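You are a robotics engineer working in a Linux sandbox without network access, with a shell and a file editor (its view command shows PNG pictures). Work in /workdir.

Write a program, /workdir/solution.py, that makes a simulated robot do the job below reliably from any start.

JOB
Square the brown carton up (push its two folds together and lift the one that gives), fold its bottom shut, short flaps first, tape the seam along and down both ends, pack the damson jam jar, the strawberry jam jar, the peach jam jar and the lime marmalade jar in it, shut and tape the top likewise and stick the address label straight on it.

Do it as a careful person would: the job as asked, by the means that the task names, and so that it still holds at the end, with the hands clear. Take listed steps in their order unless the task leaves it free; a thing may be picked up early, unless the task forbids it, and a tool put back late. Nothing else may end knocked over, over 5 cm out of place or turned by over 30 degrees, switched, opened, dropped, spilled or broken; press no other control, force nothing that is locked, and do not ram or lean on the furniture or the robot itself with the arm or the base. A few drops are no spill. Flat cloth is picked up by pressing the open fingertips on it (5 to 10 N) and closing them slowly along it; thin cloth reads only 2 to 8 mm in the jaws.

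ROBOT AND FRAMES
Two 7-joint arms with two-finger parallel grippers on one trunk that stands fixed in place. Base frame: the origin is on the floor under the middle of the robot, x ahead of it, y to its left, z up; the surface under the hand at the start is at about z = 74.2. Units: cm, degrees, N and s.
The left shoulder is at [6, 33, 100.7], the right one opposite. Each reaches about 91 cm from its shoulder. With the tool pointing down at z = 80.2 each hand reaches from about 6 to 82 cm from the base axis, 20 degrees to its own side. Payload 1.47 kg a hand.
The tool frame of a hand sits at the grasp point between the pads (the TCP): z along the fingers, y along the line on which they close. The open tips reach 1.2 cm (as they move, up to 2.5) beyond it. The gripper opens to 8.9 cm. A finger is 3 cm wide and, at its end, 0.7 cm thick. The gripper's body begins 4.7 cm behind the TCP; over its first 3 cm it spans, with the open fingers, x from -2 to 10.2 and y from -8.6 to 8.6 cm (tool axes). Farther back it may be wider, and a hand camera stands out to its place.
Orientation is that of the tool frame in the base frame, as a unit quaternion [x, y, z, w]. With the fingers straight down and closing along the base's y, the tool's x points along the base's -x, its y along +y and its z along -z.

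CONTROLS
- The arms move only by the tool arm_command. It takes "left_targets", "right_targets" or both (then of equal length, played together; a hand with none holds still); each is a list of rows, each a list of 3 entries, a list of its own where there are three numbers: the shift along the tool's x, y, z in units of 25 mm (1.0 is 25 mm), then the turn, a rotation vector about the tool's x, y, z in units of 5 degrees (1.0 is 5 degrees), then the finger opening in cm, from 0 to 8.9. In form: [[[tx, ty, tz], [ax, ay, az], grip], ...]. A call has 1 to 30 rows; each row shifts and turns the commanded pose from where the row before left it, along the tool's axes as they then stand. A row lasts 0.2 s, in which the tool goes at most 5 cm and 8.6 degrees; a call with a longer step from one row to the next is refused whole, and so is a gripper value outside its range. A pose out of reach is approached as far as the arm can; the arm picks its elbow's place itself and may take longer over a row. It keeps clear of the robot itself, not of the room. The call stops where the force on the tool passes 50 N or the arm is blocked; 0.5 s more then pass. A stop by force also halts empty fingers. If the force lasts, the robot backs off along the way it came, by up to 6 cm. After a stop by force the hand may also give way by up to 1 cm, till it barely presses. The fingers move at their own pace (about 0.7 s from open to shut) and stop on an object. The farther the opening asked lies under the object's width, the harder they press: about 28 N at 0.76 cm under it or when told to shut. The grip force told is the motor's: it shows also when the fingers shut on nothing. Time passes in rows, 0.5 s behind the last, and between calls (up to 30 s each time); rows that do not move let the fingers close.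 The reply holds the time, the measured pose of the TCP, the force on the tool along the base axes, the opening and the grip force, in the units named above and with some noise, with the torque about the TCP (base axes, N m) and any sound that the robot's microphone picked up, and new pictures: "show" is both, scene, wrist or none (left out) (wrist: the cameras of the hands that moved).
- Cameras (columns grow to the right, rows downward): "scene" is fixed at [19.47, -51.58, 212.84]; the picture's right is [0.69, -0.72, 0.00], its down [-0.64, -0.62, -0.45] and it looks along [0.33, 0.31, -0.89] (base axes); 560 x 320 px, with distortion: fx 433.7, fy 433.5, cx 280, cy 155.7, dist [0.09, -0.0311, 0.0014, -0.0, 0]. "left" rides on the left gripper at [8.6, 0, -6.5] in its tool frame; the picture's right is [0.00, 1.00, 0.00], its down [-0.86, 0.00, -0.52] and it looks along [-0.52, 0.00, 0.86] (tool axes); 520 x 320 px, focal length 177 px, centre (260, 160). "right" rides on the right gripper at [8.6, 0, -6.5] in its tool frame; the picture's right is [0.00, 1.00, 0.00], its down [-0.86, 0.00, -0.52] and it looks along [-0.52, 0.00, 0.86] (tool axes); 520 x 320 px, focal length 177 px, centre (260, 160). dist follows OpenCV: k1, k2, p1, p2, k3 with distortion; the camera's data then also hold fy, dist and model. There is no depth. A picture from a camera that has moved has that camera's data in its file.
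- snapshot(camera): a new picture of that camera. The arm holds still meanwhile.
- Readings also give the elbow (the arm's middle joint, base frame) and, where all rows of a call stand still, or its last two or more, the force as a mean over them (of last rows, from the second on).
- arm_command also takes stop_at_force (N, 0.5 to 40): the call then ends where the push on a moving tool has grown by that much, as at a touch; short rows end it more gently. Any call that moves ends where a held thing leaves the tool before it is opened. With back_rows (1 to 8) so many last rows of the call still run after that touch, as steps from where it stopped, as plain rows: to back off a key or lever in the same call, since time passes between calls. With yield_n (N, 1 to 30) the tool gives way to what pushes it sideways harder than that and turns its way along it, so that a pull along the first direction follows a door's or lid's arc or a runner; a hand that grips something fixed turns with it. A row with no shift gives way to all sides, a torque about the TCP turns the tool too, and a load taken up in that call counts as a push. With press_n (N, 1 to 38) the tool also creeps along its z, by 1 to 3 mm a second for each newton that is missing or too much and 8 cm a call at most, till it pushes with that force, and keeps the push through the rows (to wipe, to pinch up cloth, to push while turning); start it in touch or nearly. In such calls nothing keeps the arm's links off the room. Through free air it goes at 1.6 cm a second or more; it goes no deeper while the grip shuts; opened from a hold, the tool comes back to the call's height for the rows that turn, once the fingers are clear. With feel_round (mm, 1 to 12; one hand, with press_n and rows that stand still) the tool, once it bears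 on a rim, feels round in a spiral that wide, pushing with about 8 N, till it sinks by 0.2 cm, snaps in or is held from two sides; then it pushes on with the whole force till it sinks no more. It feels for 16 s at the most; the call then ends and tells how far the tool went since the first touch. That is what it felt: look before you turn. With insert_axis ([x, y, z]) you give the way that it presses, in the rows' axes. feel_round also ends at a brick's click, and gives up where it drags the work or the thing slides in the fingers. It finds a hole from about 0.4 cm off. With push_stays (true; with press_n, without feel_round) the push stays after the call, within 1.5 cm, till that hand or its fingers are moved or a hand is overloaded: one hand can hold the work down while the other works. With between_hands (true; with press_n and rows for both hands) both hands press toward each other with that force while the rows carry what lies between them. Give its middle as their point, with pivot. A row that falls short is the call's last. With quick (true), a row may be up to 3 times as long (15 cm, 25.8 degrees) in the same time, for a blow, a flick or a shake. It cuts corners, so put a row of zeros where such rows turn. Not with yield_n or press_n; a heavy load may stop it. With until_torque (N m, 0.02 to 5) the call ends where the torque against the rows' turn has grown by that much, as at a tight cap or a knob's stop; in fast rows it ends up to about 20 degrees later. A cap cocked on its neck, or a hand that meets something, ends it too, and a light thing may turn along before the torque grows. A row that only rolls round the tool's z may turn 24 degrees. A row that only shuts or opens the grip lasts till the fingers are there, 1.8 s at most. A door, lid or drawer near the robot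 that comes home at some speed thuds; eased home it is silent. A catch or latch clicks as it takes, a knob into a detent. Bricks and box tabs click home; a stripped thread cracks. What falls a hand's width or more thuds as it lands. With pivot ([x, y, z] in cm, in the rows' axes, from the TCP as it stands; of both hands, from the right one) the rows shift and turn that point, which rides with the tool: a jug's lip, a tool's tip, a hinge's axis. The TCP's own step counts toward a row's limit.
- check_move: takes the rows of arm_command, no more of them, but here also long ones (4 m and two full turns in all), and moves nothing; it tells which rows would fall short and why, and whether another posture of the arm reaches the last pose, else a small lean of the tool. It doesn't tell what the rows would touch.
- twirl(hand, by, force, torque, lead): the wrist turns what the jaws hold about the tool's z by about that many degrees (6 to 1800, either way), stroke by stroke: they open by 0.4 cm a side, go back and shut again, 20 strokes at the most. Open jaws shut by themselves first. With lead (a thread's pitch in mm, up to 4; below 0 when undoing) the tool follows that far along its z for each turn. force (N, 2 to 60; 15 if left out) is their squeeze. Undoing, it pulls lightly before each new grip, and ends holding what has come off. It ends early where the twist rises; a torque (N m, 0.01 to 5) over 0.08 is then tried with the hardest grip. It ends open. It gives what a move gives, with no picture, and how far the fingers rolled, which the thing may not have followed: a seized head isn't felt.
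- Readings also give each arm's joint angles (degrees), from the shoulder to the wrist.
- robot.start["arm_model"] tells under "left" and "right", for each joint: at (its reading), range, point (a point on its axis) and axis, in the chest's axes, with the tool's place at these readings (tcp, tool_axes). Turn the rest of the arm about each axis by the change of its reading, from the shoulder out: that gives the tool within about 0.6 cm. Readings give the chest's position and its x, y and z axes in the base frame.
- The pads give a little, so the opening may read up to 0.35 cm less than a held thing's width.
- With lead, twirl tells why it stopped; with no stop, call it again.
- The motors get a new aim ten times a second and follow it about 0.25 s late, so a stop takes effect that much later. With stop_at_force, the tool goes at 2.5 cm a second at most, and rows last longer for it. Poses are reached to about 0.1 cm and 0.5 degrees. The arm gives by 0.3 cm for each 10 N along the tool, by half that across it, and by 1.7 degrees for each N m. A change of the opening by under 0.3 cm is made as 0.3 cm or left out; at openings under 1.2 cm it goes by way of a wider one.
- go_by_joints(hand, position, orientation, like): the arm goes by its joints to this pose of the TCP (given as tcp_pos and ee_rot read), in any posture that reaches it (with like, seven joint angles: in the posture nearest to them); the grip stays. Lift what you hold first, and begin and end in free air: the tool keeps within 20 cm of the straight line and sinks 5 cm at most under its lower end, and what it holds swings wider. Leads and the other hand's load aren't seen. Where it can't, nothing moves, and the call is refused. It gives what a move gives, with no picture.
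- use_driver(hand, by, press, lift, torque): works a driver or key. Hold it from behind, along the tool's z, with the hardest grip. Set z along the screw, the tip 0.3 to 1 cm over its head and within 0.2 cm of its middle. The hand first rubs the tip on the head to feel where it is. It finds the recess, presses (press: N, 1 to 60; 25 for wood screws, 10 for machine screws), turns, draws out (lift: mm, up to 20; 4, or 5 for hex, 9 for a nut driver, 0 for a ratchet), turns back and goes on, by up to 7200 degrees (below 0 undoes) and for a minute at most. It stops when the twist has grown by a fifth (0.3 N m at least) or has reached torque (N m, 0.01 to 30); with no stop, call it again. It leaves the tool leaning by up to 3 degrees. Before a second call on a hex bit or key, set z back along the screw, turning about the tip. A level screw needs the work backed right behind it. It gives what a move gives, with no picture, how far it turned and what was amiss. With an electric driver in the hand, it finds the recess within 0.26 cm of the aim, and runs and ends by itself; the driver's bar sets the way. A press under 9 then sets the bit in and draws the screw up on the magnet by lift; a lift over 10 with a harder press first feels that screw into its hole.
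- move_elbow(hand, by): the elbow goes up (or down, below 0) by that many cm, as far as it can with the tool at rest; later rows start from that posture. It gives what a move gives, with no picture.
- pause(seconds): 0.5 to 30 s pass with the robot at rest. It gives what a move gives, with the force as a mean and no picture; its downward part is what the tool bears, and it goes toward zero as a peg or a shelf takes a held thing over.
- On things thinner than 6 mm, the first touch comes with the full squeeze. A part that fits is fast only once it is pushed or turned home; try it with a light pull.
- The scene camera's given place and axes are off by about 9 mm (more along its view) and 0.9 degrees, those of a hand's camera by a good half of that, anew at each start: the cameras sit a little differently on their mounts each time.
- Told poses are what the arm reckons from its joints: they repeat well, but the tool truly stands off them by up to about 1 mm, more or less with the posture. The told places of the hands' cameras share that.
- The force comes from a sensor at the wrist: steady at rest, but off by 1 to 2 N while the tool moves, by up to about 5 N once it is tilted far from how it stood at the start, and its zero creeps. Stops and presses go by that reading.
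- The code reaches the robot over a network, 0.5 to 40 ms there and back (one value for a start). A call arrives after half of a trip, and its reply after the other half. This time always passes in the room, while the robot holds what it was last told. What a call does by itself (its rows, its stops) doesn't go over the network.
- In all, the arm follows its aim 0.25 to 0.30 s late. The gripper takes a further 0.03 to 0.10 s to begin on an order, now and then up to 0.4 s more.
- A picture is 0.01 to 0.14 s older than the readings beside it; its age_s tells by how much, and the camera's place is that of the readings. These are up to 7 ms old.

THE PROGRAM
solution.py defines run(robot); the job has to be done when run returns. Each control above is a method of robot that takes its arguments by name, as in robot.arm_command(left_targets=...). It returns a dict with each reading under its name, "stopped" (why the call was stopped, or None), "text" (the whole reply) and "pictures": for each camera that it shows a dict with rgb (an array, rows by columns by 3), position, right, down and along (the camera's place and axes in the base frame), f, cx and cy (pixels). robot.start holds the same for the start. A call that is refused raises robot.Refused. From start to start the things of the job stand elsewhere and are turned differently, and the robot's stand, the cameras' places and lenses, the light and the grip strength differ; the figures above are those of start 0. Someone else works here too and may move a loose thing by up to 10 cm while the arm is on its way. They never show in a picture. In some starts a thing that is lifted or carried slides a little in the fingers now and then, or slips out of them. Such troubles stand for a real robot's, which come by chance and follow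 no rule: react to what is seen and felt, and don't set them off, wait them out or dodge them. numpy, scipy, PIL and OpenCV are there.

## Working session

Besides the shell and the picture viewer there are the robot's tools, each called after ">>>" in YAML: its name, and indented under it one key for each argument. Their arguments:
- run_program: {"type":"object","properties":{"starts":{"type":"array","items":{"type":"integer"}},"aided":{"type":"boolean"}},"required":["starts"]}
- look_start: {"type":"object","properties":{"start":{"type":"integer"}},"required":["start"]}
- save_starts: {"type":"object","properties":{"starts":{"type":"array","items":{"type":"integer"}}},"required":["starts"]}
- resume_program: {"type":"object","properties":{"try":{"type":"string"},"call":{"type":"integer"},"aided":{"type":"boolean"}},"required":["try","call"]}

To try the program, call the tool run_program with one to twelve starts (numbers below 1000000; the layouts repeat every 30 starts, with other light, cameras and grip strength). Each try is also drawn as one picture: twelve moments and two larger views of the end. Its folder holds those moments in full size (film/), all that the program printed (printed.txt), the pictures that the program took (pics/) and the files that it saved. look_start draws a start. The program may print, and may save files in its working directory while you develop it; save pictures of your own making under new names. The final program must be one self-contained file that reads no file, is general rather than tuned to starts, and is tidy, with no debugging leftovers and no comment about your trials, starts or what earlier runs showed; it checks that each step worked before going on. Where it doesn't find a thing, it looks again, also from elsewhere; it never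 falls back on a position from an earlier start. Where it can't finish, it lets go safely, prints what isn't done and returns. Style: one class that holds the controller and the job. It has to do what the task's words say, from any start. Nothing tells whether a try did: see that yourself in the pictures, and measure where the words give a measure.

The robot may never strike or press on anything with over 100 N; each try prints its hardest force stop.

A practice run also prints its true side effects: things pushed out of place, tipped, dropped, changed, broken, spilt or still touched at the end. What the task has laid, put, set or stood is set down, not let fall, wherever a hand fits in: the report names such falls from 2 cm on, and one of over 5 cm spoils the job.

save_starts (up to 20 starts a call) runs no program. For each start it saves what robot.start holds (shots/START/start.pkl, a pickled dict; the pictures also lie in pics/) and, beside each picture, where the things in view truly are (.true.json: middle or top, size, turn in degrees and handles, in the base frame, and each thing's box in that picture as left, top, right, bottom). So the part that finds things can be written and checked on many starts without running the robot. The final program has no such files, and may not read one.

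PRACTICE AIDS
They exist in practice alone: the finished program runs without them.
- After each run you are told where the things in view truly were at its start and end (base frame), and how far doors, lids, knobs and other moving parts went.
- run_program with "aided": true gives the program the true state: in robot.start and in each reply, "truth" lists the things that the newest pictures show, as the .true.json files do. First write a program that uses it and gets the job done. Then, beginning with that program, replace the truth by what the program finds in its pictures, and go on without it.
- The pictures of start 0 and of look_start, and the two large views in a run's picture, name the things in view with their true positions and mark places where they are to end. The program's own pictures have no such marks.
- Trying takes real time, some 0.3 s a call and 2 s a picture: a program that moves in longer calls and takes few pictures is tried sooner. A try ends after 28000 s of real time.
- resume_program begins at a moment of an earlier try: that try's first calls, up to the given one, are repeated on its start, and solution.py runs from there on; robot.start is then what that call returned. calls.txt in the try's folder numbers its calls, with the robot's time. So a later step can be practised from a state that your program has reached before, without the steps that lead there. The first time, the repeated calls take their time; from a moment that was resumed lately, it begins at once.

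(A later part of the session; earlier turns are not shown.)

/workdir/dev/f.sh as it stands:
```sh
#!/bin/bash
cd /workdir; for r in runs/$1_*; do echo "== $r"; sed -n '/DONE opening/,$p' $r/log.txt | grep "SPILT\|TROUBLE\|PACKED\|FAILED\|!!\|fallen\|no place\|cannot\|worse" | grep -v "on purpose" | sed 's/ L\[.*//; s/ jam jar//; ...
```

>>> run_program:
  starts: [1010,1011,1012,1013,1014,1015,1016,1017]
  aided: true

```text
start 1010: the program crashed; ended at 811 s after 460 calls; force stops 0; side effects: jp peach is still touched; picture: runs/119_start1010/film.png
truly, at the start (base frame, cm): brown carton middle [67.3, -26.8, 74.4], turned -88.0 degrees; damson jam jar middle [59.3, 4.7, 77.1], turned 158.0 degrees; brown carton inside top [63.3, -27.0, 81.5], turned -88.0 degrees; strawberry jam jar middle [58.8, -4.7, 77.1], turned -127.0 degrees; peach jam jar middle [66.9, 11.2, 77.1], turned -7.0 degrees; lime marmalade jar middle [69.8, -2.0, 77.1], turned 8.0 degrees; address label middle [80.7, -0.5, 81.5], turned -89.0 degrees; brown carton left bottom flap middle [59.4, -24.1, 75.0], turned to 0.0 degrees (shut 90.0, open 0.0); brown carton front bottom flap middle [59.1, -27.1, 74.4], turned to 0.0 degrees (shut 90.0, open 0.0); brown carton back bottom flap middle [59.6, -41.1, 75.3], turned to 0.0 degrees (shut 90.0, open 0.0); brown carton left wall middle [67.1, -23.8, 75.0], turned to 2.0 degrees (shut 90.0, open 0.0); brown carton back wall middle [67.8, -40.8, 75.3], turned to 178.0 degrees (shut 90.0, open 0.0); brown carton left top flap middle [74.9, -23.5, 75.0], turned to 0.0 degrees (shut 90.0, open 0.0); brown carton front top flap middle [75.4, -26.5, 74.4], turned to 0.0 degrees (shut 90.0, open 0.0)
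truly, at the end (base frame, cm): brown carton middle [69.5, -22.2, 78.9], turned -48.0 degrees; damson jam jar middle [59.3, 4.7, 77.1], turned 158.0 degrees; brown carton inside top [64.1, -27.0, 75.0], turned -48.0 degrees; strawberry jam jar middle [64.6, 3.9, 77.1], turned -148.0 degrees; peach jam jar middle [66.9, 11.2, 86.5], turned -7.0 degrees; lime marmalade jar middle [58.0, -0.8, 77.1], turned -85.0 degrees; address label middle [80.7, -0.5, 81.5], turned -89.0 degrees; label feeder middle [83.3, -0.5, 77.7], turned -89.0 degrees; brown carton back top flap middle [57.5, -33.4, 86.5], turned to -33.7 degrees (shut 90.0, open 0.0); brown carton left top flap middle [57.5, -19.5, 86.7], turned to -0.0 degrees (shut 90.0, open 0.0); brown carton front top flap middle [70.7, -21.2, 86.7], turned to -27.1 degrees (shut 90.0, open 0.0); brown carton left wall middle [57.5, -19.5, 78.9], turned to 88.4 degrees (shut 90.0, open 0.0); brown carton left bottom flap middle [59.9, -22.2, 74.7], turned to 89.7 degrees (shut 90.0, open 0.0); brown carton right top flap middle [71.0, -34.8, 86.7], turned to -0.0 degrees (shut 90.0, open 0.0); brown carton front bottom flap middle [66.8, -24.6, 74.4], turned to 90.0 degrees (shut 90.0, open 0.0); biscuit press leaflet middle [100.6, -9.0, 87.3], turned 90.0 degrees
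truly, parts that move: brown carton left bottom flap turns from 90 (shut) to 0 (open) degrees: 0 at the start, 0 to 102.6 on the way, 89.7 at the end; brown carton front bottom flap turns from 90 (shut) to 0 (open) degrees: 0 at the start, -0.2 to 90.3 on the way, 90 at the end; brown carton back bottom flap turns from 90 (shut) to 0 (open) degrees: 0 at the start, 0 to 90.3 on the way, 90 at the end; brown carton left wall turns from 90 (shut) to 0 (open) degrees: 2 at the start, 2 to 135 on the way, 88.4 at the end; brown carton back wall turns from 90 (shut) to 0 (open) degrees: 178 at the start, 45 to 178 on the way, 91.6 at the end; brown carton left top flap turns from 90 (shut) to 0 (open) degrees: 0 at the start, 0 to 0 on the way, -0 at the end; brown carton front top flap turns from 90 (shut) to 0 (open) degrees: 0 at the start, -62.6 to 1.1 on the way, -27.1 at the end; brown carton back top flap turns from 90 (shut) to 0 (open) degrees: 0 at the start, -60.9 to 2.4 on the way, -33.7 at the end
Traceback (most recent call last):
  File "solution.py", line 1986, in run
    try: crowd(b,name,[JARS[2],JARS[3]] if k else [JARS[1],JARS[3]],rng)
         ~~~~~^^^^^^^^^^^^^^^^^^^^^^^^^^^^^^^^^^^^^^^^^^^^^^^^^^^^^^^^^^
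  File "solution.py", line 1970, in crowd
    g=b.jar_grasp('left',o,p,[t],0.8)[1]
      ~~~~~~~~~~~~~~~~~~~~~~~~~~~~~~~^^^
TypeError: 'NoneType' object is not subscriptable

start 1011: the program ran to its end; ended at 837 s after 452 calls; force stops 0; side effects: none; picture: runs/119_start1011/film.png
truly, at the start (base frame, cm): damson jam jar middle [60.5, 24.8, 77.1], turned 36.0 degrees; brown carton inside top [57.0, -9.6, 81.5], turned -96.0 degrees; strawberry jam jar middle [53.1, 12.2, 77.1], turned -3.0 degrees; peach jam jar middle [73.3, 24.4, 77.1], turned -159.0 degrees; lime marmalade jar middle [60.8, 7.7, 77.1], turned -64.0 degrees; address label middle [74.9, 11.9, 81.5], turned -92.0 degrees; brown carton left bottom flap middle [53.5, -6.2, 75.0], turned to 0.0 degrees (shut 90.0, open 0.0); brown carton front bottom flap middle [52.8, -9.1, 74.4], turned to 0.0 degrees (shut 90.0, open 0.0); brown carton back bottom flap middle [51.4, -23.0, 75.3], turned to 0.0 degrees (shut 90.0, open 0.0); brown carton left wall middle [61.2, -7.0, 75.0], turned to 2.0 degrees (shut 90.0, open 0.0); brown carton back wall middle [59.4, -23.9, 75.3], turned to 178.0 degrees (shut 90.0, open 0.0); brown carton left top flap middle [68.9, -7.8, 75.0], turned to 0.0 degrees (shut 90.0, open 0.0); brown carton front top flap middle [69.0, -10.8, 74.4], turned to 0.0 degrees (shut 90.0, open 0.0); label feeder middle [77.5, 11.8, 77.7], turned -92.0 degrees
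truly, at the end (base frame, cm): brown carton middle [65.4, -12.5, 78.9], turned -39.0 degrees; damson jam jar middle [59.2, -13.0, 78.0], turned 54.0 degrees; brown carton inside top [60.9, -18.1, 75.0], turned -39.0 degrees; strawberry jam jar middle [66.6, -19.1, 78.0], turned -48.0 degrees; peach jam jar middle [55.4, -17.6, 78.0], turned 152.0 degrees; lime marmalade jar middle [63.1, -23.7, 78.0], turned -84.0 degrees; address label middle [74.9, 11.9, 81.5], turned -92.0 degrees; brown carton back top flap middle [55.3, -25.4, 86.5], turned to -33.0 degrees (shut 90.0, open 0.0); brown carton left top flap middle [52.9, -11.8, 86.7], turned to -1.4 degrees (shut 90.0, open 0.0); brown carton right top flap middle [69.0, -24.6, 86.7], turned to -1.4 degrees (shut 90.0, open 0.0); brown carton back wall middle [56.6, -23.9, 78.9], turned to 91.0 degrees (shut 90.0, open 0.0); brown carton front top flap middle [66.4, -11.2, 86.7], turned to -27.3 degrees (shut 90.0, open 0.0); brown carton left wall middle [53.0, -11.8, 78.9], turned to 89.0 degrees (shut 90.0, open 0.0); brown carton right wall middle [68.9, -24.6, 78.9], turned to 89.0 degrees (shut 90.0, open 0.0); brown carton back bottom flap middle [58.8, -21.1, 74.4], turned to 89.9 degrees (shut 90.0, open 0.0)
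truly, parts that move: brown carton left bottom flap turns from 90 (shut) to 0 (open) degrees: 0 at the start, 0 to 103.2 on the way, 89.6 at the end; brown carton front bottom flap turns from 90 (shut) to 0 (open) degrees: 0 at the start, 0 to 90.3 on the way, 89.9 at the end; brown carton back bottom flap turns from 90 (shut) to 0 (open) degrees: 0 at the start, 0 to 90.4 on the way, 89.9 at the end; brown carton left wall turns from 90 (shut) to 0 (open) degrees: 2 at the start, 2 to 134.9 on the way, 89 at the end; brown carton back wall turns from 90 (shut) to 0 (open) degrees: 178 at the start, 45.1 to 178 on the way, 91 at the end; brown carton left top flap turns from 90 (shut) to 0 (open) degrees: 0 at the start, -2.6 to 0 on the way, -1.4 at the end; brown carton front top flap turns from 90 (shut) to 0 (open) degrees: 0 at the start, -62.7 to 0.9 on the way, -27.3 at the end; brown carton back top flap turns from 90 (shut) to 0 (open) degrees: 0 at the start, -59.9 to 1.7 on the way, -33 at the end

start 1012: the program ran to its end; ended at 869 s after 493 calls; force stops 0; side effects: none; picture: runs/119_start1012/film.png
truly, at the start (base frame, cm): damson jam jar middle [60.3, 21.1, 77.1], turned 140.0 degrees; brown carton inside top [67.1, -17.1, 81.5], turned -107.0 degrees; strawberry jam jar middle [60.4, 8.1, 77.1], turned -168.0 degrees; peach jam jar middle [70.6, 21.1, 77.1], turned -137.0 degrees; lime marmalade jar middle [68.1, 4.4, 77.1], turned 112.0 degrees; address label middle [81.0, 8.0, 81.5], turned -90.0 degrees; brown carton back bottom flap middle [59.1, -29.3, 75.3], turned to 0.0 degrees (shut 90.0, open 0.0); brown carton right bottom flap middle [58.6, -32.2, 74.6], turned to -0.0 degrees (shut 90.0, open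 0.0); brown carton front bottom flap middle [63.1, -15.9, 74.4], turned to 0.0 degrees (shut 90.0, open 0.0); brown carton left bottom flap middle [64.4, -13.1, 75.0], turned to 0.0 degrees (shut 90.0, open 0.0); brown carton back wall middle [66.8, -31.6, 75.3], turned to 178.0 degrees (shut 90.0, open 0.0); brown carton left wall middle [71.8, -15.3, 75.0], turned to 2.0 degrees (shut 90.0, open 0.0); brown carton back top flap middle [74.6, -34.0, 75.3], turned to 0.0 degrees (shut 90.0, open 0.0)
truly, at the end (base frame, cm): brown carton middle [68.5, -14.7, 78.9], turned -42.0 degrees; damson jam jar middle [62.7, -15.2, 78.0], turned -162.0 degrees; brown carton inside top [63.8, -20.1, 75.0], turned -42.0 degrees; strawberry jam jar middle [69.4, -21.2, 78.0], turned -154.0 degrees; peach jam jar middle [65.8, -25.3, 78.0], turned -105.0 degrees; lime marmalade jar middle [58.2, -18.8, 78.0], turned -161.0 degrees; address label middle [81.0, 8.0, 81.5], turned -90.0 degrees; brown carton back top flap middle [57.7, -26.9, 86.5], turned to -33.2 degrees (shut 90.0, open 0.0); brown carton left top flap middle [56.1, -13.3, 86.7], turned to -1.3 degrees (shut 90.0, open 0.0); brown carton right top flap middle [71.4, -26.9, 86.7], turned to -1.4 degrees (shut 90.0, open 0.0); brown carton back wall middle [59.0, -25.5, 78.9], turned to 90.2 degrees (shut 90.0, open 0.0); brown carton front top flap middle [69.6, -13.5, 86.7], turned to -27.1 degrees (shut 90.0, open 0.0); brown carton left wall middle [56.2, -13.3, 78.9], turned to 89.8 degrees (shut 90.0, open 0.0); brown carton right wall middle [71.4, -26.9, 78.9], turned to 89.8 degrees (shut 90.0, open 0.0); brown carton back bottom flap middle [61.4, -22.8, 74.4], turned to 89.9 degrees (shut 90.0, open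 0.0)
truly, parts that move: brown carton back bottom flap turns from 90 (shut) to 0 (open) degrees: 0 at the start, 0 to 90.3 on the way, 89.9 at the end; brown carton right bottom flap turns from 90 (shut) to 0 (open) degrees: -0 at the start, -0 to 104.9 on the way, 89.7 at the end; brown carton front bottom flap turns from 90 (shut) to 0 (open) degrees: 0 at the start, -0.1 to 90.3 on the way, 89.9 at the end; brown carton left bottom flap turns from 90 (shut) to 0 (open) degrees: 0 at the start, 0 to 99.6 on the way, 89.6 at the end; brown carton back wall turns from 90 (shut) to 0 (open) degrees: 178 at the start, 45 to 178 on the way, 90.2 at the end; brown carton left wall turns from 90 (shut) to 0 (open) degrees: 2 at the start, 2 to 135 on the way, 89.8 at the end; brown carton back top flap turns from 90 (shut) to 0 (open) degrees: 0 at the start, -60.2 to 2.2 on the way, -33.2 at the end; brown carton left top flap turns from 90 (shut) to 0 (open) degrees: 0 at the start, -4.3 to 0 on the way, -1.3 at the end

start 1013: the program ran to its end; ended at 984 s after 588 calls; force stops 0; side effects: none; picture: runs/119_start1013/film.png
truly, at the start (base frame, cm): damson jam jar middle [52.1, 20.0, 77.1], turned 113.0 degrees; brown carton inside top [56.1, -11.3, 81.5], turned -109.0 degrees; strawberry jam jar middle [60.2, 9.1, 77.1], turned -101.0 degrees; peach jam jar middle [50.4, 8.8, 77.1], turned -55.0 degrees; lime marmalade jar middle [63.7, 23.5, 77.1], turned 173.0 degrees; address label middle [71.0, 13.0, 81.5], turned -90.0 degrees; brown carton back bottom flap middle [47.5, -23.2, 75.3], turned to 0.0 degrees (shut 90.0, open 0.0); brown carton front bottom flap middle [52.1, -9.9, 74.4], turned to 0.0 degrees (shut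 90.0, open 0.0); brown carton left bottom flap middle [53.5, -7.2, 75.0], turned to 0.0 degrees (shut 90.0, open 0.0); brown carton back wall middle [55.2, -25.8, 75.3], turned to 178.0 degrees (shut 90.0, open 0.0); brown carton left wall middle [60.8, -9.7, 75.0], turned to 2.0 degrees (shut 90.0, open 0.0); brown carton back top flap middle [62.9, -28.5, 75.3], turned to 0.0 degrees (shut 90.0, open 0.0); brown carton front top flap middle [67.5, -15.2, 74.4], turned to 0.0 degrees (shut 90.0, open 0.0); brown carton left top flap middle [68.1, -12.3, 75.0], turned to 0.0 degrees (shut 90.0, open 0.0); label feeder middle [73.6, 13.0, 77.7], turned -90.0 degrees
truly, at the end (base frame, cm): brown carton middle [65.7, -12.5, 78.9], turned -39.0 degrees; damson jam jar middle [52.1, 20.0, 77.1], turned 113.0 degrees; brown carton inside top [61.2, -18.1, 75.0], turned -39.0 degrees; strawberry jam jar middle [59.4, -12.7, 78.0], turned -64.0 degrees; peach jam jar middle [66.5, -18.6, 78.0], turned 9.0 degrees; lime marmalade jar middle [55.8, -17.3, 78.0], turned 56.0 degrees; address label middle [71.0, 13.0, 81.5], turned -90.0 degrees; brown carton back top flap middle [55.6, -25.3, 86.5], turned to -33.6 degrees (shut 90.0, open 0.0); brown carton left top flap middle [53.3, -11.7, 86.7], turned to -1.4 degrees (shut 90.0, open 0.0); brown carton right top flap middle [69.3, -24.6, 86.7], turned to -1.5 degrees (shut 90.0, open 0.0); brown carton back wall middle [56.8, -23.8, 78.9], turned to 90.8 degrees (shut 90.0, open 0.0); brown carton front top flap middle [66.8, -11.2, 86.7], turned to -27.2 degrees (shut 90.0, open 0.0); brown carton left wall middle [53.4, -11.7, 78.9], turned to 89.2 degrees (shut 90.0, open 0.0); brown carton right wall middle [69.2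, -24.5, 78.9], turned to 89.2 degrees (shut 90.0, open 0.0); red tape gun middle [62.4, -51.0, 76.9], turned -4.0 degrees; brown carton back bottom flap middle [59.1, -21.0, 74.4], turned to 90.0 degrees (shut 90.0, open 0.0)
truly, parts that move: brown carton back bottom flap turns from 90 (shut) to 0 (open) degrees: 0 at the start, -0.1 to 90.3 on the way, 90 at the end; brown carton front bottom flap turns from 90 (shut) to 0 (open) degrees: 0 at the start, -0.1 to 90.3 on the way, 90 at the end; brown carton left bottom flap turns from 90 (shut) to 0 (open) degrees: 0 at the start, 0 to 101.7 on the way, 89.7 at the end; brown carton back wall turns from 90 (shut) to 0 (open) degrees: 178 at the start, 45.2 to 178 on the way, 90.8 at the end; brown carton left wall turns from 90 (shut) to 0 (open) degrees: 2 at the start, 2 to 134.8 on the way, 89.2 at the end; brown carton back top flap turns from 90 (shut) to 0 (open) degrees: 0 at the start, -60.8 to 2.5 on the way, -33.6 at the end; brown carton front top flap turns from 90 (shut) to 0 (open) degrees: 0 at the start, -62.6 to 1.8 on the way, -27.2 at the end; brown carton left top flap turns from 90 (shut) to 0 (open) degrees: 0 at the start, -2.6 to 0 on the way, -1.4 at the end

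start 1014: the program ran to its end; ended at 988 s after 589 calls; force stops 0; side effects: jp strawberry is still touched; picture: runs/119_start1014/film.png
truly, at the start (base frame, cm): damson jam jar middle [54.4, 28.8, 77.1], turned -106.0 degrees; brown carton inside top [58.3, -6.8, 81.5], turned -84.0 degrees; strawberry jam jar middle [51.2, 10.3, 77.2], turned -150.0 degrees; peach jam jar middle [64.7, 31.6, 77.1], turned -54.0 degrees; lime marmalade jar middle [64.0, 13.5, 77.1], turned -90.0 degrees; address label middle [76.0, 18.0, 81.5], turned -90.0 degrees; brown carton left bottom flap middle [54.3, -4.2, 75.0], turned to 0.0 degrees (shut 90.0, open 0.0); brown carton front bottom flap middle [54.2, -7.3, 74.4], turned to 0.0 degrees (shut 90.0, open 0.0); brown carton back bottom flap middle [55.5, -21.2, 75.3], turned to 0.0 degrees (shut 90.0, open 0.0); brown carton left wall middle [62.0, -3.5, 75.0], turned to 2.0 degrees (shut 90.0, open 0.0); brown carton back wall middle [63.6, -20.4, 75.3], turned to 178.0 degrees (shut 90.0, open 0.0)
truly, at the end (base frame, cm): brown carton middle [65.0, -11.3, 78.9], turned -38.0 degrees; damson jam jar middle [59.0, -11.8, 78.0], turned -156.0 degrees; brown carton inside top [60.6, -16.9, 75.0], turned -38.0 degrees; strawberry jam jar middle [67.6, 16.2, 101.9], turned -77.0 degrees; peach jam jar middle [64.7, 31.6, 77.1], turned -54.0 degrees; lime marmalade jar middle [57.6, 33.3, 77.1], turned -26.0 degrees; address label middle [76.0, 18.0, 81.5], turned -90.0 degrees; label feeder middle [78.6, 18.0, 77.7], turned -90.0 degrees; brown carton front top flap middle [66.0, -10.0, 86.7], turned to -27.2 degrees (shut 90.0, open 0.0); brown carton back top flap middle [55.2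, -24.4, 86.5], turned to -33.2 degrees (shut 90.0, open 0.0); brown carton left top flap middle [52.7, -10.7, 86.7], turned to -1.0 degrees (shut 90.0, open 0.0); biscuit press leaflet middle [95.6, 11.0, 87.3], turned 90.0 degrees; brown carton right top flap middle [68.7, -23.4, 86.7], turned to -0.0 degrees (shut 90.0, open 0.0); brown carton left wall middle [52.7, -10.8, 78.9], turned to 88.4 degrees (shut 90.0, open 0.0); brown carton back wall middle [56.4, -22.8, 78.9], turned to 91.6 degrees (shut 90.0, open 0.0); brown carton front bottom flap middle [62.8, -14.1, 74.4], turned to 90.0 degrees (shut 90.0, open 0.0)
truly, parts that move: brown carton left bottom flap turns from 90 (shut) to 0 (open) degrees: 0 at the start, 0 to 103.1 on the way, 89.7 at the end; brown carton front bottom flap turns from 90 (shut) to 0 (open) degrees: 0 at the start, -0.6 to 90.3 on the way, 90 at the end; brown carton back bottom flap turns from 90 (shut) to 0 (open) degrees: 0 at the start, -2.5 to 90.3 on the way, 90 at the end; brown carton left wall turns from 90 (shut) to 0 (open) degrees: 2 at the start, 2 to 135 on the way, 88.4 at the end; brown carton back wall turns from 90 (shut) to 0 (open) degrees: 178 at the start, 45 to 178 on the way, 91.6 at the end; brown carton back top flap turns from 90 (shut) to 0 (open) degrees: 0 at the start, -60.2 to 3.4 on the way, -33.2 at the end; brown carton left top flap turns from 90 (shut) to 0 (open) degrees: 0 at the start, -1 to 0 on the way, -1 at the end; brown carton front top flap turns from 90 (shut) to 0 (open) degrees: 0 at the start, -62.5 to 1.4 on the way, -27.2 at the end

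start 1015: the program ran to its end; ended at 919 s after 514 calls; force stops 0; side effects: none; picture: runs/119_start1015/film.png
truly, at the start (base frame, cm): damson jam jar middle [54.3, 12.7, 77.1], turned -138.0 degrees; brown carton inside top [60.0, -6.3, 81.5], turned -106.0 degrees; strawberry jam jar middle [66.8, 30.8, 77.1], turned -143.0 degrees; peach jam jar middle [55.1, 21.5, 77.1], turned -79.0 degrees; lime marmalade jar middle [63.9, 15.2, 77.1], turned -143.0 degrees; address label middle [75.0, 19.0, 81.5], turned -90.0 degrees; brown carton back bottom flap middle [52.2, -18.6, 75.3], turned to 0.0 degrees (shut 90.0, open 0.0); brown carton front bottom flap middle [56.0, -5.2, 74.4], turned to 0.0 degrees (shut 90.0, open 0.0); brown carton left bottom flap middle [57.2, -2.4, 75.0], turned to 0.0 degrees (shut 90.0, open 0.0); brown carton back wall middle [60.1, -20.8, 75.3], turned to 178.0 degrees (shut 90.0, open 0.0); brown carton left wall middle [64.6, -4.5, 75.0], turned to 2.0 degrees (shut 90.0, open 0.0); brown carton back top flap middle [67.9, -23.0, 75.3], turned to 0.0 degrees (shut 90.0, open 0.0); brown carton left top flap middle [72.1, -6.6, 75.0], turned to 0.0 degrees (shut 90.0, open 0.0); brown carton front top flap middle [71.7, -9.6, 74.4], turned to 0.0 degrees (shut 90.0, open 0.0)
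truly, at the end (base frame, cm): brown carton middle [64.9, -11.0, 78.9], turned -38.0 degrees; damson jam jar middle [58.7, -11.8, 78.0], turned 151.0 degrees; brown carton inside top [60.5, -16.7, 75.0], turned -38.0 degrees; strawberry jam jar middle [66.1, -17.6, 78.0], turned 24.0 degrees; peach jam jar middle [55.1, -15.7, 78.0], turned -100.0 degrees; lime marmalade jar middle [62.9, -21.9, 78.0], turned -119.0 degrees; address label middle [75.0, 19.0, 81.5], turned -90.0 degrees; brown carton back top flap middle [55.0, -24.0, 86.5], turned to -33.5 degrees (shut 90.0, open 0.0); brown carton right top flap middle [68.6, -23.1, 86.7], turned to -1.4 degrees (shut 90.0, open 0.0); brown carton left top flap middle [52.4, -10.4, 86.7], turned to -1.4 degrees (shut 90.0, open 0.0); brown carton front top flap middle [65.9, -9.7, 86.7], turned to -27.2 degrees (shut 90.0, open 0.0); brown carton right wall middle [68.6, -23.0, 78.9], turned to 89.2 degrees (shut 90.0, open 0.0); brown carton left wall middle [52.5, -10.5, 78.9], turned to 89.2 degrees (shut 90.0, open 0.0); brown carton back bottom flap middle [58.4, -19.6, 74.4], turned to 90.0 degrees (shut 90.0, open 0.0)
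truly, parts that move: brown carton back bottom flap turns from 90 (shut) to 0 (open) degrees: 0 at the start, -1.7 to 90.3 on the way, 90 at the end; brown carton front bottom flap turns from 90 (shut) to 0 (open) degrees: 0 at the start, 0 to 90.3 on the way, 90 at the end; brown carton left bottom flap turns from 90 (shut) to 0 (open) degrees: 0 at the start, 0 to 102 on the way, 89.6 at the end; brown carton back wall turns from 90 (shut) to 0 (open) degrees: 178 at the start, 45 to 178 on the way, 90.8 at the end; brown carton left wall turns from 90 (shut) to 0 (open) degrees: 2 at the start, 2 to 135 on the way, 89.2 at the end; brown carton back top flap turns from 90 (shut) to 0 (open) degrees: 0 at the start, -60.7 to 2.2 on the way, -33.5 at the end; brown carton left top flap turns from 90 (shut) to 0 (open) degrees: 0 at the start, -2.6 to 0 on the way, -1.4 at the end; brown carton front top flap turns from 90 (shut) to 0 (open) degrees: 0 at the start, -62.5 to 1.2 on the way, -27.2 at the end

start 1016: the program ran to its end; ended at 857 s after 480 calls; force stops 0; side effects: none; picture: runs/119_start1016/film.png
truly, at the start (base frame, cm): brown carton middle [65.0, -11.0, 74.4], turned -90.0 degrees; damson jam jar middle [53.5, 23.1, 77.1], turned -109.0 degrees; brown carton inside top [61.0, -11.0, 81.5], turned -90.0 degrees; strawberry jam jar middle [66.5, 17.0, 77.1], turned 94.0 degrees; peach jam jar middle [69.4, 24.0, 77.1], turned -108.0 degrees; lime marmalade jar middle [55.0, 6.7, 77.1], turned -114.0 degrees; address label middle [76.0, 13.0, 81.5], turned -90.0 degrees; brown carton front bottom flap middle [56.9, -11.0, 74.4], turned to 0.0 degrees (shut 90.0, open 0.0); brown carton left bottom flap middle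 [57.3, -8.0, 75.0], turned to 0.0 degrees (shut 90.0, open 0.0); brown carton back bottom flap middle [56.9, -25.0, 75.3], turned to 0.0 degrees (shut 90.0, open 0.0); brown carton left wall middle [65.0, -8.0, 75.0], turned to 2.0 degrees (shut 90.0, open 0.0); label feeder middle [78.6, 13.0, 77.7], turned -90.0 degrees
truly, at the end (base frame, cm): brown carton middle [64.9, -12.6, 78.9], turned -40.0 degrees; damson jam jar middle [58.8, -13.2, 78.0], turned 178.0 degrees; brown carton inside top [60.2, -18.0, 75.0], turned -40.0 degrees; strawberry jam jar middle [65.8, -19.1, 78.0], turned 130.0 degrees; peach jam jar middle [62.0, -23.6, 78.0], turned -86.0 degrees; lime marmalade jar middle [54.6, -16.9, 78.0], turned 149.0 degrees; address label middle [76.0, 13.0, 81.5], turned -90.0 degrees; brown carton back top flap middle [54.5, -25.1, 86.5], turned to -33.0 degrees (shut 90.0, open 0.0); brown carton right top flap middle [68.1, -24.7, 86.7], turned to -1.4 degrees (shut 90.0, open 0.0); brown carton left top flap middle [52.4, -11.5, 86.7], turned to -1.4 degrees (shut 90.0, open 0.0); brown carton front top flap middle [65.9, -11.3, 86.7], turned to -27.2 degrees (shut 90.0, open 0.0); brown carton right wall middle [68.0, -24.7, 78.9], turned to 89.2 degrees (shut 90.0, open 0.0); brown carton left wall middle [52.5, -11.5, 78.9], turned to 89.2 degrees (shut 90.0, open 0.0); brown carton back bottom flap middle [58.0, -20.9, 74.4], turned to 90.0 degrees (shut 90.0, open 0.0)
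truly, parts that move: brown carton front bottom flap turns from 90 (shut) to 0 (open) degrees: 0 at the start, 0 to 90.3 on the way, 90 at the end; brown carton left bottom flap turns from 90 (shut) to 0 (open) degrees: 0 at the start, 0 to 103.4 on the way, 89.7 at the end; brown carton back bottom flap turns from 90 (shut) to 0 (open) degrees: 0 at the start, 0 to 90.3 on the way, 90 at the end; brown carton left wall turns from 90 (shut) to 0 (open) degrees: 2 at the start, 2 to 134.5 on the way, 89.2 at the end; brown carton back wall turns from 90 (shut) to 0 (open) degrees: 178 at the start, 45.5 to 178 on the way, 90.8 at the end; brown carton back top flap turns from 90 (shut) to 0 (open) degrees: 0 at the start, -59.8 to 2.1 on the way, -33 at the end; brown carton left top flap turns from 90 (shut) to 0 (open) degrees: 0 at the start, -4.5 to 0 on the way, -1.4 at the end; brown carton front top flap turns from 90 (shut) to 0 (open) degrees: 0 at the start, -62.5 to 1.3 on the way, -27.2 at the end

start 1017: the program crashed; ended at 1101 s after 666 calls; force stops 0; side effects: none; picture: runs/119_start1017/film.png
truly, at the start (base frame, cm): brown carton middle [64.3, -8.7, 74.4], turned -88.0 degrees; damson jam jar middle [66.8, 30.6, 77.1], turned 35.0 degrees; brown carton inside top [60.3, -8.9, 81.5], turned -88.0 degrees; strawberry jam jar middle [54.2, 24.4, 77.1], turned 105.0 degrees; peach jam jar middle [66.3, 16.6, 77.1], turned 141.0 degrees; lime marmalade jar middle [58.2, 16.0, 77.1], turned 169.0 degrees; address label middle [76.0, 18.0, 81.5], turned -90.0 degrees; brown carton front bottom flap middle [56.2, -9.0, 74.4], turned to 0.0 degrees (shut 90.0, open 0.0); brown carton left bottom flap middle [56.5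, -6.0, 75.0], turned to 0.0 degrees (shut 90.0, open 0.0); brown carton back bottom flap middle [56.6, -23.0, 75.3], turned to 0.0 degrees (shut 90.0, open 0.0); brown carton left wall middle [64.2, -5.7, 75.0], turned to 2.0 degrees (shut 90.0, open 0.0); brown carton back wall middle [64.7, -22.7, 75.3], turned to 178.0 degrees (shut 90.0, open 0.0); brown carton left top flap middle [71.9, -5.5, 75.0], turned to 0.0 degrees (shut 90.0, open 0.0); brown carton front top flap middle [72.4, -8.5, 74.4], turned to 0.0 degrees (shut 90.0, open 0.0); brown carton back top flap middle [72.8, -22.5, 75.3], turned to 0.0 degrees (shut 90.0, open 0.0); label feeder middle [78.6, 18.0, 77.7], turned -90.0 degrees
truly, at the end (base frame, cm): brown carton middle [54.7, -20.2, 85.8], turned -33.0 degrees; damson jam jar middle [66.8, 30.6, 77.1], turned 35.0 degrees; brown carton inside top [58.6, -14.2, 89.8], turned -33.0 degrees; strawberry jam jar middle [54.2, 24.4, 77.1], turned 105.0 degrees; peach jam jar middle [66.3, 16.6, 77.1], turned 141.0 degrees; lime marmalade jar middle [58.2, 16.0, 77.1], turned 169.0 degrees; address label middle [76.0, 18.0, 81.5], turned -90.0 degrees; brown carton left bottom flap middle [52.9, -10.3, 90.0], turned to 89.8 degrees (shut 90.0, open 0.0); brown carton front bottom flap middle [56.7, -17.2, 90.4], turned to 90.1 degrees (shut 90.0, open 0.0); brown carton back bottom flap middle [60.1, -10.8, 90.4], turned to 90.2 degrees (shut 90.0, open 0.0); brown carton right bottom flap middle [63.8, -17.7, 90.0], turned to 89.8 degrees (shut 90.0, open 0.0); brown carton left wall middle [49.8, -8.5, 85.8], turned to 92.4 degrees (shut 90.0, open 0.0); brown carton back wall middle [62.0, -7.8, 85.8], turned to 87.6 degrees (shut 90.0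, open 0.0); brown carton right wall middle [66.9, -19.5, 85.8], turned to 92.4 degrees (shut 90.0, open 0.0); brown carton left top flap middle [49.8, -8.5, 78.1], turned to 0.9 degrees (shut 90.0, open 0.0); brown carton front top flap middle [54.7, -20.3, 77.7], turned to -1.4 degrees (shut 90.0, open 0.0)
truly, parts that move: brown carton front bottom flap turns from 90 (shut) to 0 (open) degrees: 0 at the start, -0.3 to 90.4 on the way, 90.1 at the end; brown carton left bottom flap turns from 90 (shut) to 0 (open) degrees: 0 at the start, 0 to 102.5 on the way, 89.8 at the end; brown carton back bottom flap turns from 90 (shut) to 0 (open) degrees: 0 at the start, 0 to 90.3 on the way, 90.2 at the end; brown carton left wall turns from 90 (shut) to 0 (open) degrees: 2 at the start, 2 to 135 on the way, 92.4 at the end; brown carton back wall turns from 90 (shut) to 0 (open) degrees: 178 at the start, 45 to 178 on the way, 87.6 at the end; brown carton left top flap turns from 90 (shut) to 0 (open) degrees: 0 at the start, 0 to 1.4 on the way, 0.9 at the end; brown carton front top flap turns from 90 (shut) to 0 (open) degrees: 0 at the start, -1.4 to 1 on the way, -1.4 at the end; brown carton back top flap turns from 90 (shut) to 0 (open) degrees: 0 at the start, -0.3 to 19.1 on the way, 7.9 at the end
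Traceback (most recent call last):
  File "solution.py", line 1982, in run
    b.attempt(*step[1:]); b.mark('DONE '+step[0])
    ~~~~~~~~~^^^^^^^^^^^
  File "solution.py", line 1837, in attempt
    return step()
  File "solution.py", line 1791, in shut_and_tape
    self.need(self.is_taped(), 'the tape does not lie along the seam and down both ends')
    ~~~~~~~~~^^^^^^^^^^^^^^^^^^^^^^^^^^^^^^^^^^^^^^^^^^^^^^^^^^^^^^^^^^^^^^^^^^^^^^^^^^^^
  File "solution.py", line 542, in need
    raise Trouble(trouble)
<run_path>.Trouble: the tape does not lie along the seam and down both ends
```

```bash
cd /workdir && dev/f.sh 119 170; echo; grep -n "TROUBLE\|!!\|DONE" runs/119_start1017/log.txt | cut -c1-220 | head -40
```

```text
== runs/119_start1010
351 SPILT crowd damson [('5.4', -8), ('5.7', -103)]
355 TROUBLE the fingers came down on the damson
372 fit fallen damson [58.95  3.66 74.25] 0.55
372 fallen grasp left [-54.7  -41.41 -94.75] -1.8 -1.4 -2.7 -3.5 -3.2
374 TROUBLE the fingers came down on the damson
391 fit fallen damson [ 60.15   4.47 171.53] 0.57
391 fallen grasp left [ -4.44 -59.89  -7.68] -0.9 -1.0
393 TROUBLE the fingers came down on the damson
410 fit fallen damson [58.96  3.65 73.  ] 0.56
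410 fallen grasp left [-19.09  25.79  71.23] -1.7 -3.5 -2.7 -3.6 -3.3
412 TROUBLE the fingers came down on the damson
429 fit fallen damson [58.98  3.63 74.88] 0.56
429 fallen grasp left [-9.8  12.8  74.43] -3.7 -3.2 -2.6 -3.4 -3.1
431 TROUBLE the fingers came down on the damson
431 FAILED damson the fingers came down on the damson jam jar
== runs/119_start1011
worse the fingers missed the strawberry
345 PACKED damson
worse the damson is not to be seen on the table
385 PACKED strawberry
416 PACKED peach
447 PACKED lime
== runs/119_start1012
355 SPILT crowd damson [('5.4', -35), ('5.7', 58)]
385 PACKED damson
worse the damson is not to be seen on the table
425 PACKED strawberry
458 PACKED peach
488 PACKED lime
== runs/119_start1013
348 SPILT crowd damson [('5.7', -7), ('5.4', 88)]
353 TROUBLE the fingers came down on the damson
370 fit fallen damson [ 52.08  20.85 270.82] 0.57
370 fallen grasp left [ 11.67  11.84 -88.63] -2.3 -2.0 -1.4 -2.2 -1.7
372 TROUBLE the fingers came down on the damson
389 fit fallen damson [ 52.11  20.84 272.86] 0.55
389 fallen grasp left [  0.     0.   -87.14] -2.3 -3.1 -2.0 -2.0
391 TROUBLE the fingers came down on the damson
408 fit fallen damson [ 52.14  20.86 270.35] 0.58
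408 fallen grasp right [ 46.9  -46.62  81.24] -2.2 -2.0 -2.8 -3.7 -1.6
411 TROUBLE the fingers came down on the damson
428 fit fallen damson [ 52.1   20.87 272.06] 0.56
428 fallen grasp left [ 11.51  11.93 -87.39] -4.1 -2.5 -3.3 -3.8
430 TROUBLE the fingers came down on the damson
430 FAILED damson the fingers came down on the damson jam jar
492 SPILT crowd strawberry [('5.7', 18), ('5.9', -64)]
523 PACKED strawberry
553 PACKED peach
583 PACKED lime
== runs/119_start1014
346 SPILT crowd damson [('5.7', -29), ('5.5', 55)]
377 PACKED damson
worse the damson is not to be seen on the table
422 TROUBLE the fingers missed the strawberry
439 fit fallen strawberry [ 69.32  16.49 198.64] 0.59
439 fallen grasp right [  9.76 -59.45  16.9 ] 1.1 1.2
442 TROUBLE the fingers came down on the strawberry
459 fit fallen strawberry [ 69.3   16.09 168.1 ] 0.6
459 fallen grasp left [ -6.23 -59.78 -10.79] 0.4 0.1
469 TROUBLE a jar did not get down to its place
478 TROUBLE a jar did not get down to its place
487 TROUBLE a jar did not get down to its place
487 FAILED strawberry a jar did not get down to its place
worse a jar did not get down to its place
497 TROUBLE a jar did not get down to its place
506 TROUBLE a jar did not get down to its place
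515 TROUBLE a jar did not get down to its place
524 TROUBLE a jar did not get down to its place
533 TROUBLE a jar did not get down to its place
533 FAILED peach a jar did not get down to its place
worse a jar did not get down to its place
543 TROUBLE a jar did not get down to its place
552 TROUBLE a jar did not get down to its place
561 TROUBLE a jar did not get down to its place
570 TROUBLE a jar did not get down to its place
579 TROUBLE a jar did not get down to its place
579 FAILED lime a jar did not get down to its place
worse a jar did not get down to its place
== runs/119_start1015
356 SPILT crowd damson [('5.8', -103), ('5.5', -19)]
361 TROUBLE the fingers came down on the damson
378 fit fallen damson [54.05 11.76 80.07] 0.52
408 PACKED damson
worse the damson is not to be seen on the table
448 PACKED strawberry
478 PACKED peach
509 PACKED lime
== runs/119_start1016
342 SPILT crowd damson [('5.4', 0), ('5.3', -92)]
373 PACKED damson
worse the damson is not to be seen on the table
413 PACKED strawberry
444 PACKED peach
475 PACKED lime
== runs/119_start1017

14:26 DONE looking the table over L[-48.8,-28.0,35.9] F[-0.1,-0.1,0.0] w8.9 [-7,-29,1,118,0,90,-6] R[23.2,-20.1,37.9] F[0.0,-0.2,-0.5] w8.9 [-4,-13,0,102,0,90,-4]
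15:26 DONE finding the jars L[-48.8,-28.0,35.9] F[-0.1,-0.1,0.0] w8.9 [-7,-29,1,118,0,90,-6] R[23.2,-20.1,37.9] F[0.0,-0.2,-0.5] w8.9 [-4,-13,0,102,0,90,-4]
32:52 DONE squaring the carton up L[-22.9,0.9,16.5] F[-0.2,0.2,0.7] w0.0 [-37,24,57,102,22,54,3] R[-1.5,-15.4,15.4] F[0.4,-0.1,-0.1] w8.9 [1,-34,28,159,-32,13,60]
41:71 DONE standing it bottom up L[-50.1,-19.2,23.7] F[-0.2,-0.2,0.2] w0.0 [-8,-29,1,119,0,90,-6] R[-0.2,-7.9,24.6] F[0.1,-0.2,0.0] w8.9 [3,-16,20,114,-3,61,26]
124:204 TROUBLE the tape does not lie along the seam and down both ends L[-35.4,45.3,23.8] F[0.2,-0.0,-0.4] w0.0 [-8,-29,2,118,1,90,-6] R[-9.6,-1.0,24.6] F[0.1,-0.6,-0.2] w8.9 [2,-15,20,114,-2,61,23]
194:312 TROUBLE the tape does not lie along the seam and down both ends L[-33.1,45.9,23.8] F[0.1,-0.1,0.0] w0.0 [-8,-29,2,118,0,90,-6] R[-7.2,-2.2,24.6] F[0.1,-0.1,0.4] w8.9 [2,-14,18,114,-3,60,22]
272:444 TROUBLE the tape does not lie along the seam and down both ends L[-46.8,30.3,23.7] F[-0.2,0.1,0.1] w0.0 [-8,-29,2,118,1,90,-6] R[-6.3,-5.1,24.6] F[0.2,0.1,0.4] w8.9 [1,-16,19,114,-2,60,22]
347:556 TROUBLE the tape does not lie along the seam and down both ends L[-45.2,31.2,23.7] F[-0.2,0.2,-0.3] w0.0 [-8,-29,1,119,1,90,-6] R[-6.4,-4.8,24.6] F[-0.5,0.0,0.7] w8.9 [2,-16,19,115,-2,60,23]
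421:666 TROUBLE the tape does not lie along the seam and down both ends L[-44.2,31.2,23.7] F[-0.6,0.1,-0.3] w0.0 [-8,-29,2,119,1,90,-6] R[-6.2,-4.7,24.6] F[-0.4,0.1,0.8] w8.9 [2,-16,20,115,-2,61,24]
```

View /workdir/runs/119_start1017/film.png

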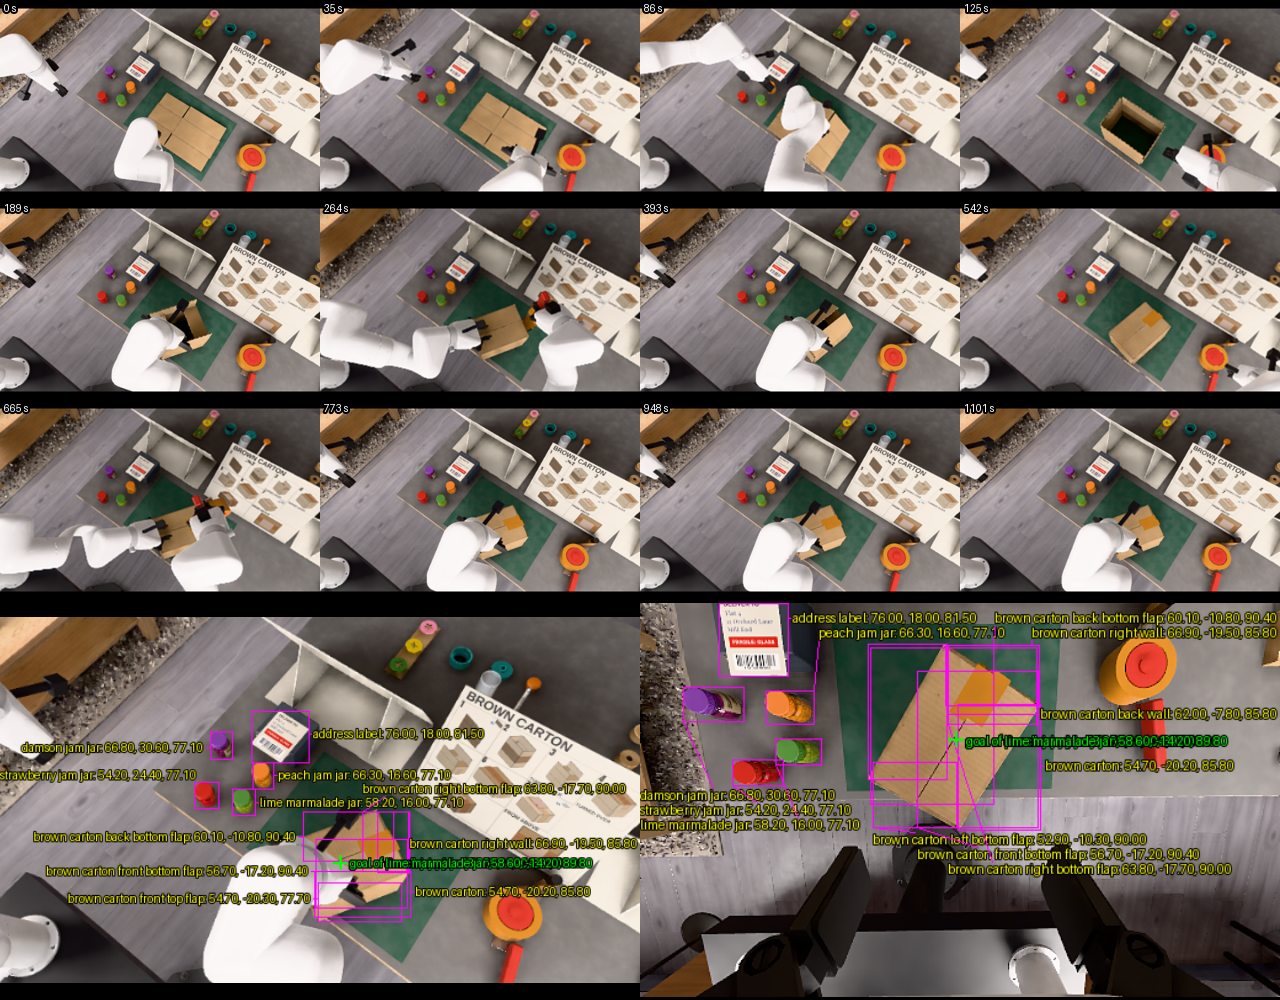

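```bash
cd /workdir && cat dev/p4_tape.py
```

```text
    # ---------------------------------------------------------------- taping

    def holding_gun(self, s, h, tilt):
        """The right hand's pose with the roller at s along the seam, h above the lid, and the handle tilted ahead."""
        axes = tool_axes(self.v, sin(tilt) * self.u - cos(tilt) * Z) @ self.gun_axes.T
        return self.at(s, 0, LID + h) - axes @ self.roller, axes, 0.0

    def on_gun(self, lift, opening, lean=None):
        middle, yaw = self.gun
        axes = turned(Z, yaw) @ DOWN @ turned(Y, self.gun_lean if lean is None else lean)
        return middle + turned(Z, yaw) @ GUN_GRIP + lift * Z, axes, opening

    def over_gun(self):
        """The gun hanging nose down above its place."""
        return self.on_gun(22, 0)[0] - 2 * X, leaning(-X, 10, X), 0.0

    def take_gun(self):
        """Grip the gun by its handle and lift it. Where it has fallen close to something, the hand stands steeper."""
        def spare(lean):
            return min(self.room_for(self.on_gun(0, 6.5, lean), 'tape gun'),
                       reach_left_over('right', self.on_gun(8, 6.5, lean)), 1.5)

        self.gun_lean = max((GUN_LEAN, 28, 14, 0), key=spare)
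        self.go('right', self.over_gun(), ELBOW_FOR_TAPING)
        for _ in range(4):
            self.move(right=self.on_gun(8, 6.5))
            before, self.gun = self.gun, self.fit_gun(self.view('right')) or self.gun
            if np.linalg.norm(self.gun[0] - before[0]) < 1.5:
                break
        self.move(right=self.on_gun(4.5, 6.5))
        self.need(self.move(right=self.on_gun(0, 6.5), stop_at_force=12), 'the fingers came down on the tape gun')
        self.mark('at gun')
        self.need(1.7 < self.grip('right', 0) < 2.8, 'the fingers missed the handle of the tape gun')
        self.held, self.gun_home = ('right', 'tape gun'), self.gun_home or self.gun
        self.move(right=[self.on_gun(5, 0), self.over_gun()])
        self.mark('gun level')

    def gun_aside(self):
        return self.holding_gun(ROLLER_AT_WALL + 8, 12, 35)

    def set_elbow_for_pass(self):
        """Swing the right elbow to the middle of the places from which the pass ends with the joints within range."""
        def ends_well(angles):
            elbow, forearm, bend, wrist = self.angles_after('right', angles, way)[3:]
            return elbow < 162 and 25 < forearm < 75 and bend > -80 and 80 < wrist < 150

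        way = self.path({'right': [self.holding_gun(*station) for station in GUN_WAY]}, 3, 6, 1, False)['right']
        now = np.array(self.reading['right_joint angles'])
        good = list(filter(ends_well, (self.angles_after('right', now + [turn, 0, -turn, 0, turn, 0, 0], way[:1] * 3)
                                       for turn in range(-18, 61, 6))))
        self.mark('elbow', now, [angles[2] for angles in good])
        with contextlib.suppress(Refusal):
            self.go_by_joints('right', way[0], good[len(good) // 2] if good else now)

    def bring_gun(self):
        """Get the gun, well held, to the carton's right end."""
        self.put_gun_back()
        self.find_carton(beside_left=True)
        self.rest('right')
        self.find_gun()
        self.take_gun()
        self.need(self.find_gun_in_hand(), 'the tape gun hangs askew in the fingers')
        self.move(right=[self.gun_aside(), self.holding_gun(*GUN_WAY[0])], turn=6)
        self.set_elbow_for_pass()
        self.need(self.find_gun_in_hand(), 'the tape gun hangs askew in the fingers')

    def put_gun_down(self):
        self.gun = self.gun_home
        self.move(right=self.over_gun(), turn=6)
        self.move(right=[self.on_gun(7, 0), self.on_gun(2.5, 0)])
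        self.held = None
        self.move(right=self.on_gun(0, 0), step=0.7, hold=2)
        self.mark('gun down')
        self.grip('right', 6.5)
        self.move(right=[self.on_gun(7, 6.5), self.over_gun()[:2]])
        self.rest('right')

    def put_gun_back(self):
        """Lay the gun where it was taken from, and see that it lies there."""
        for _ in range(3 if self.gun_home else 0):
            if self.held:
                self.put_gun_down()
            self.find_gun()
            if np.linalg.norm(self.gun[0] - self.gun_home[0]) < 2 and cos(self.gun[1] - self.gun_home[1]) > cos(12):
                self.gun_home = None
                return
            self.take_gun()
        self.need(not self.gun_home, 'the tape gun would not stay in its place')

    def roller_place(self):
        position, axes = self.pose('right')
        place = position + axes @ self.roller - self.at(0, 0, LID)
        return np.array([place @ self.u, place[2]])

    def roll_to(self, place, tilt, side, force, free):
        """Roll the gun to a place (s, h), pressed on card that faces at the angle `side` from u.

        Gives the card's push on the roller, along u and upward.
        """
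        face = cos(side) * self.u + sin(side) * Z
        pose = self.holding_gun(*place, tilt)
        across = np.cross(self.v, pose[1] @ self.roller)
        give = ARM_GIVE * face + WRIST_GIVE * across * (across @ face)
        self.move(right=moved(pose, -force * give), step=0.5, turn=3, hold=1, on=True, must=False)
        push = self.force('right') - free
        self.mark('roll %.1f %.1f %d %d' % (*place, tilt, side) + ' f=%.1f,%.1f' % (push @ self.u, push[2]))
        return np.array([push @ self.u, push[2]])

    def roll_along(self, side, stations, force, free):
        """Roll over a flat face of the carton through stations (s or h, tilt). Tells whether the roller bears on it."""
        face, asked = np.array([cos(side), sin(side)]), force
        for station, tilt in stations:
            for _ in range(4):
                place = np.where(abs(face) > 0.5, self.roller_place(), station)
                push = self.roll_to(place, tilt, side, asked, free) @ face
                if (place - self.roller_place()) @ face < 0.15:
                    asked = np.clip(asked + 0.6 * (force - push), force, 1.6 * force)
                if push > 0.65 * force:
                    break
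        return push > 0.4 * force

    def roll_round(self, corner, first, tilts, free):
        """Roll round the edge where the roller's ways along two faces meet, from the face at the angle `first`.

        The push is light and the way widens when it grows, or the roller would lodge in the step under the lid.
        """
        centre, radius = corner - EDGE_RADIUS * np.sign(corner), EDGE_RADIUS
        for side, tilt in zip(np.linspace(first, first + 90, 6), np.linspace(*tilts, 6)):
            for _ in range(5):
                push = np.linalg.norm(self.roll_to(centre + radius * heading(side)[:2], tilt, side, 3, free))
                if push < 6:
                    break
                radius += 0.2

    def anchor(self):
        """Press the lid with the left fingertips beside the gun's way, as near the carton's middle as they reach."""
        u, v = self.u, self.v
        axes = tool_axes(0.73 * u - 0.46 * v - 0.5 * Z, v + 0.55 * Z)
        poses = [by_tips(self.at(s, 5.8, LID + 0.9), axes) for s in range(0, -7, -1)]
        pose = next((pose for pose in poses if reach_left_over('left', pose) > 7), poses[-1])
        way = [moved(pose, 3 * Z - 5 * u), moved(pose, 1.2 * Z)]
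        off_lid = (self.pose('left')[0] + 2.5 * Z - 1.5 * u,)
        if not self.move(left=[off_lid] + way, step=3, hold=2, on=True, must=False):
            self.shift('left', 12 * Z - 14 * u + 10 * v, must=False)
            self.go('left', moved(pose, 20 * Z - 16 * u + 10 * v), LEFT_POSTURE['anchoring'])
            self.move(left=way, step=3, hold=2, must=False)
        self.bear('left', -22 * Z, self.force('left'), travel=3)

    def tape_seam(self):
        """Roll the tape up the right end, along the seam and down the left end, and cut it there.

        Once the tape sticks, the gun is tied to the carton, so the pass goes on to the cut whatever happens.
        """
        u, v, gun, wall = self.u, self.v, self.holding_gun, ROLLER_AT_WALL
        self.move(right=[gun(wall + 2, -6, 3), gun(wall + 1.3, -6, 3)], step=2, hold=2)
        free = self.force('right')
        self.need(self.roll_along(0, [(-6, 3)] * 2, 6, free), 'the roller does not bear on the carton')
        self.roll_along(0, [(h, 3) for h in (-4.5, -3, -1.5)], 6, free)
        middle = self.roller_place()[0] - wall
        self.roll_round(np.array([middle + wall, ROLLER_RADIUS + 0.2]), 0, (3, 18), free)
        self.roll_along(90, [(s, 18) for s in (9.3, 8, 6.3, 4.4, 2.5)], 9, free)
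        self.mark('half way')
        self.anchor()
        self.mark('anchored')
        self.roll_along(90, [(middle + s, 24 - 2.8 * s) for s in (0, -2, -4, -6, -7.5, -8.8)], 8, free)
        self.roll_round(np.array([middle - wall, self.roller_place()[1]]), 90, (48, 54), free)
        self.roll_along(180, [(h, 54) for h in (-0.9, -2.4, -3.9, -5.4)], 6, free)
        self.mark('down near wall')
        self.sounds = ''
        for tilt in (54, 48, 44, 41, 38, 35):
            if 'snap' not in self.sounds:
                self.roll_along(180, [(-6.8, tilt)], 5, free)
        self.mark('tilted')
        self.move(right=gun(middle - wall - 3, -6.8, 42), step=1, hold=2, on=True, must=False)
        self.mark('off wall')
        self.move(right=[gun(-wall - 3, 4, 42), gun(-wall, 12, 42)], step=2, must=False)
        self.mark('cut')
        away = [(self.pose('left')[0] + by,) for by in (4.5 * Z - 2 * u, 10 * Z - 9 * u + 8 * v)]
        self.move(left=away, on=True, must=False)
        self.shift('right', 4 * Z + 3 * X - 22 * Y, must=False)
        self.rest('left')
        self.go('right', self.gun_aside(), WRIST_ROLLED)

    def is_taped(self):
        """Look whether tape lies along the whole seam and down both ends."""
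        def down_end(side):
            return [(side * (HALF_LENGTH + CARD), LID - depth) for depth in (1, 2, 3)]

        if not self.shows_tape(self.find_carton(), [(s, LID) for s in range(-9, 10, 3)]):
            return False
        right = self.look('right', self.at(HALF_LENGTH, 0, 3), 12 * self.u + 14 * Z - 6 * self.v, -self.v)
        self.rest('right')
        left = self.look_from_left_end(self.at(-HALF_LENGTH, 0, 3), 14 * Z - 15 * self.u)
        return self.shows_tape(right, down_end(1)) and self.shows_tape(left, down_end(-1))
```

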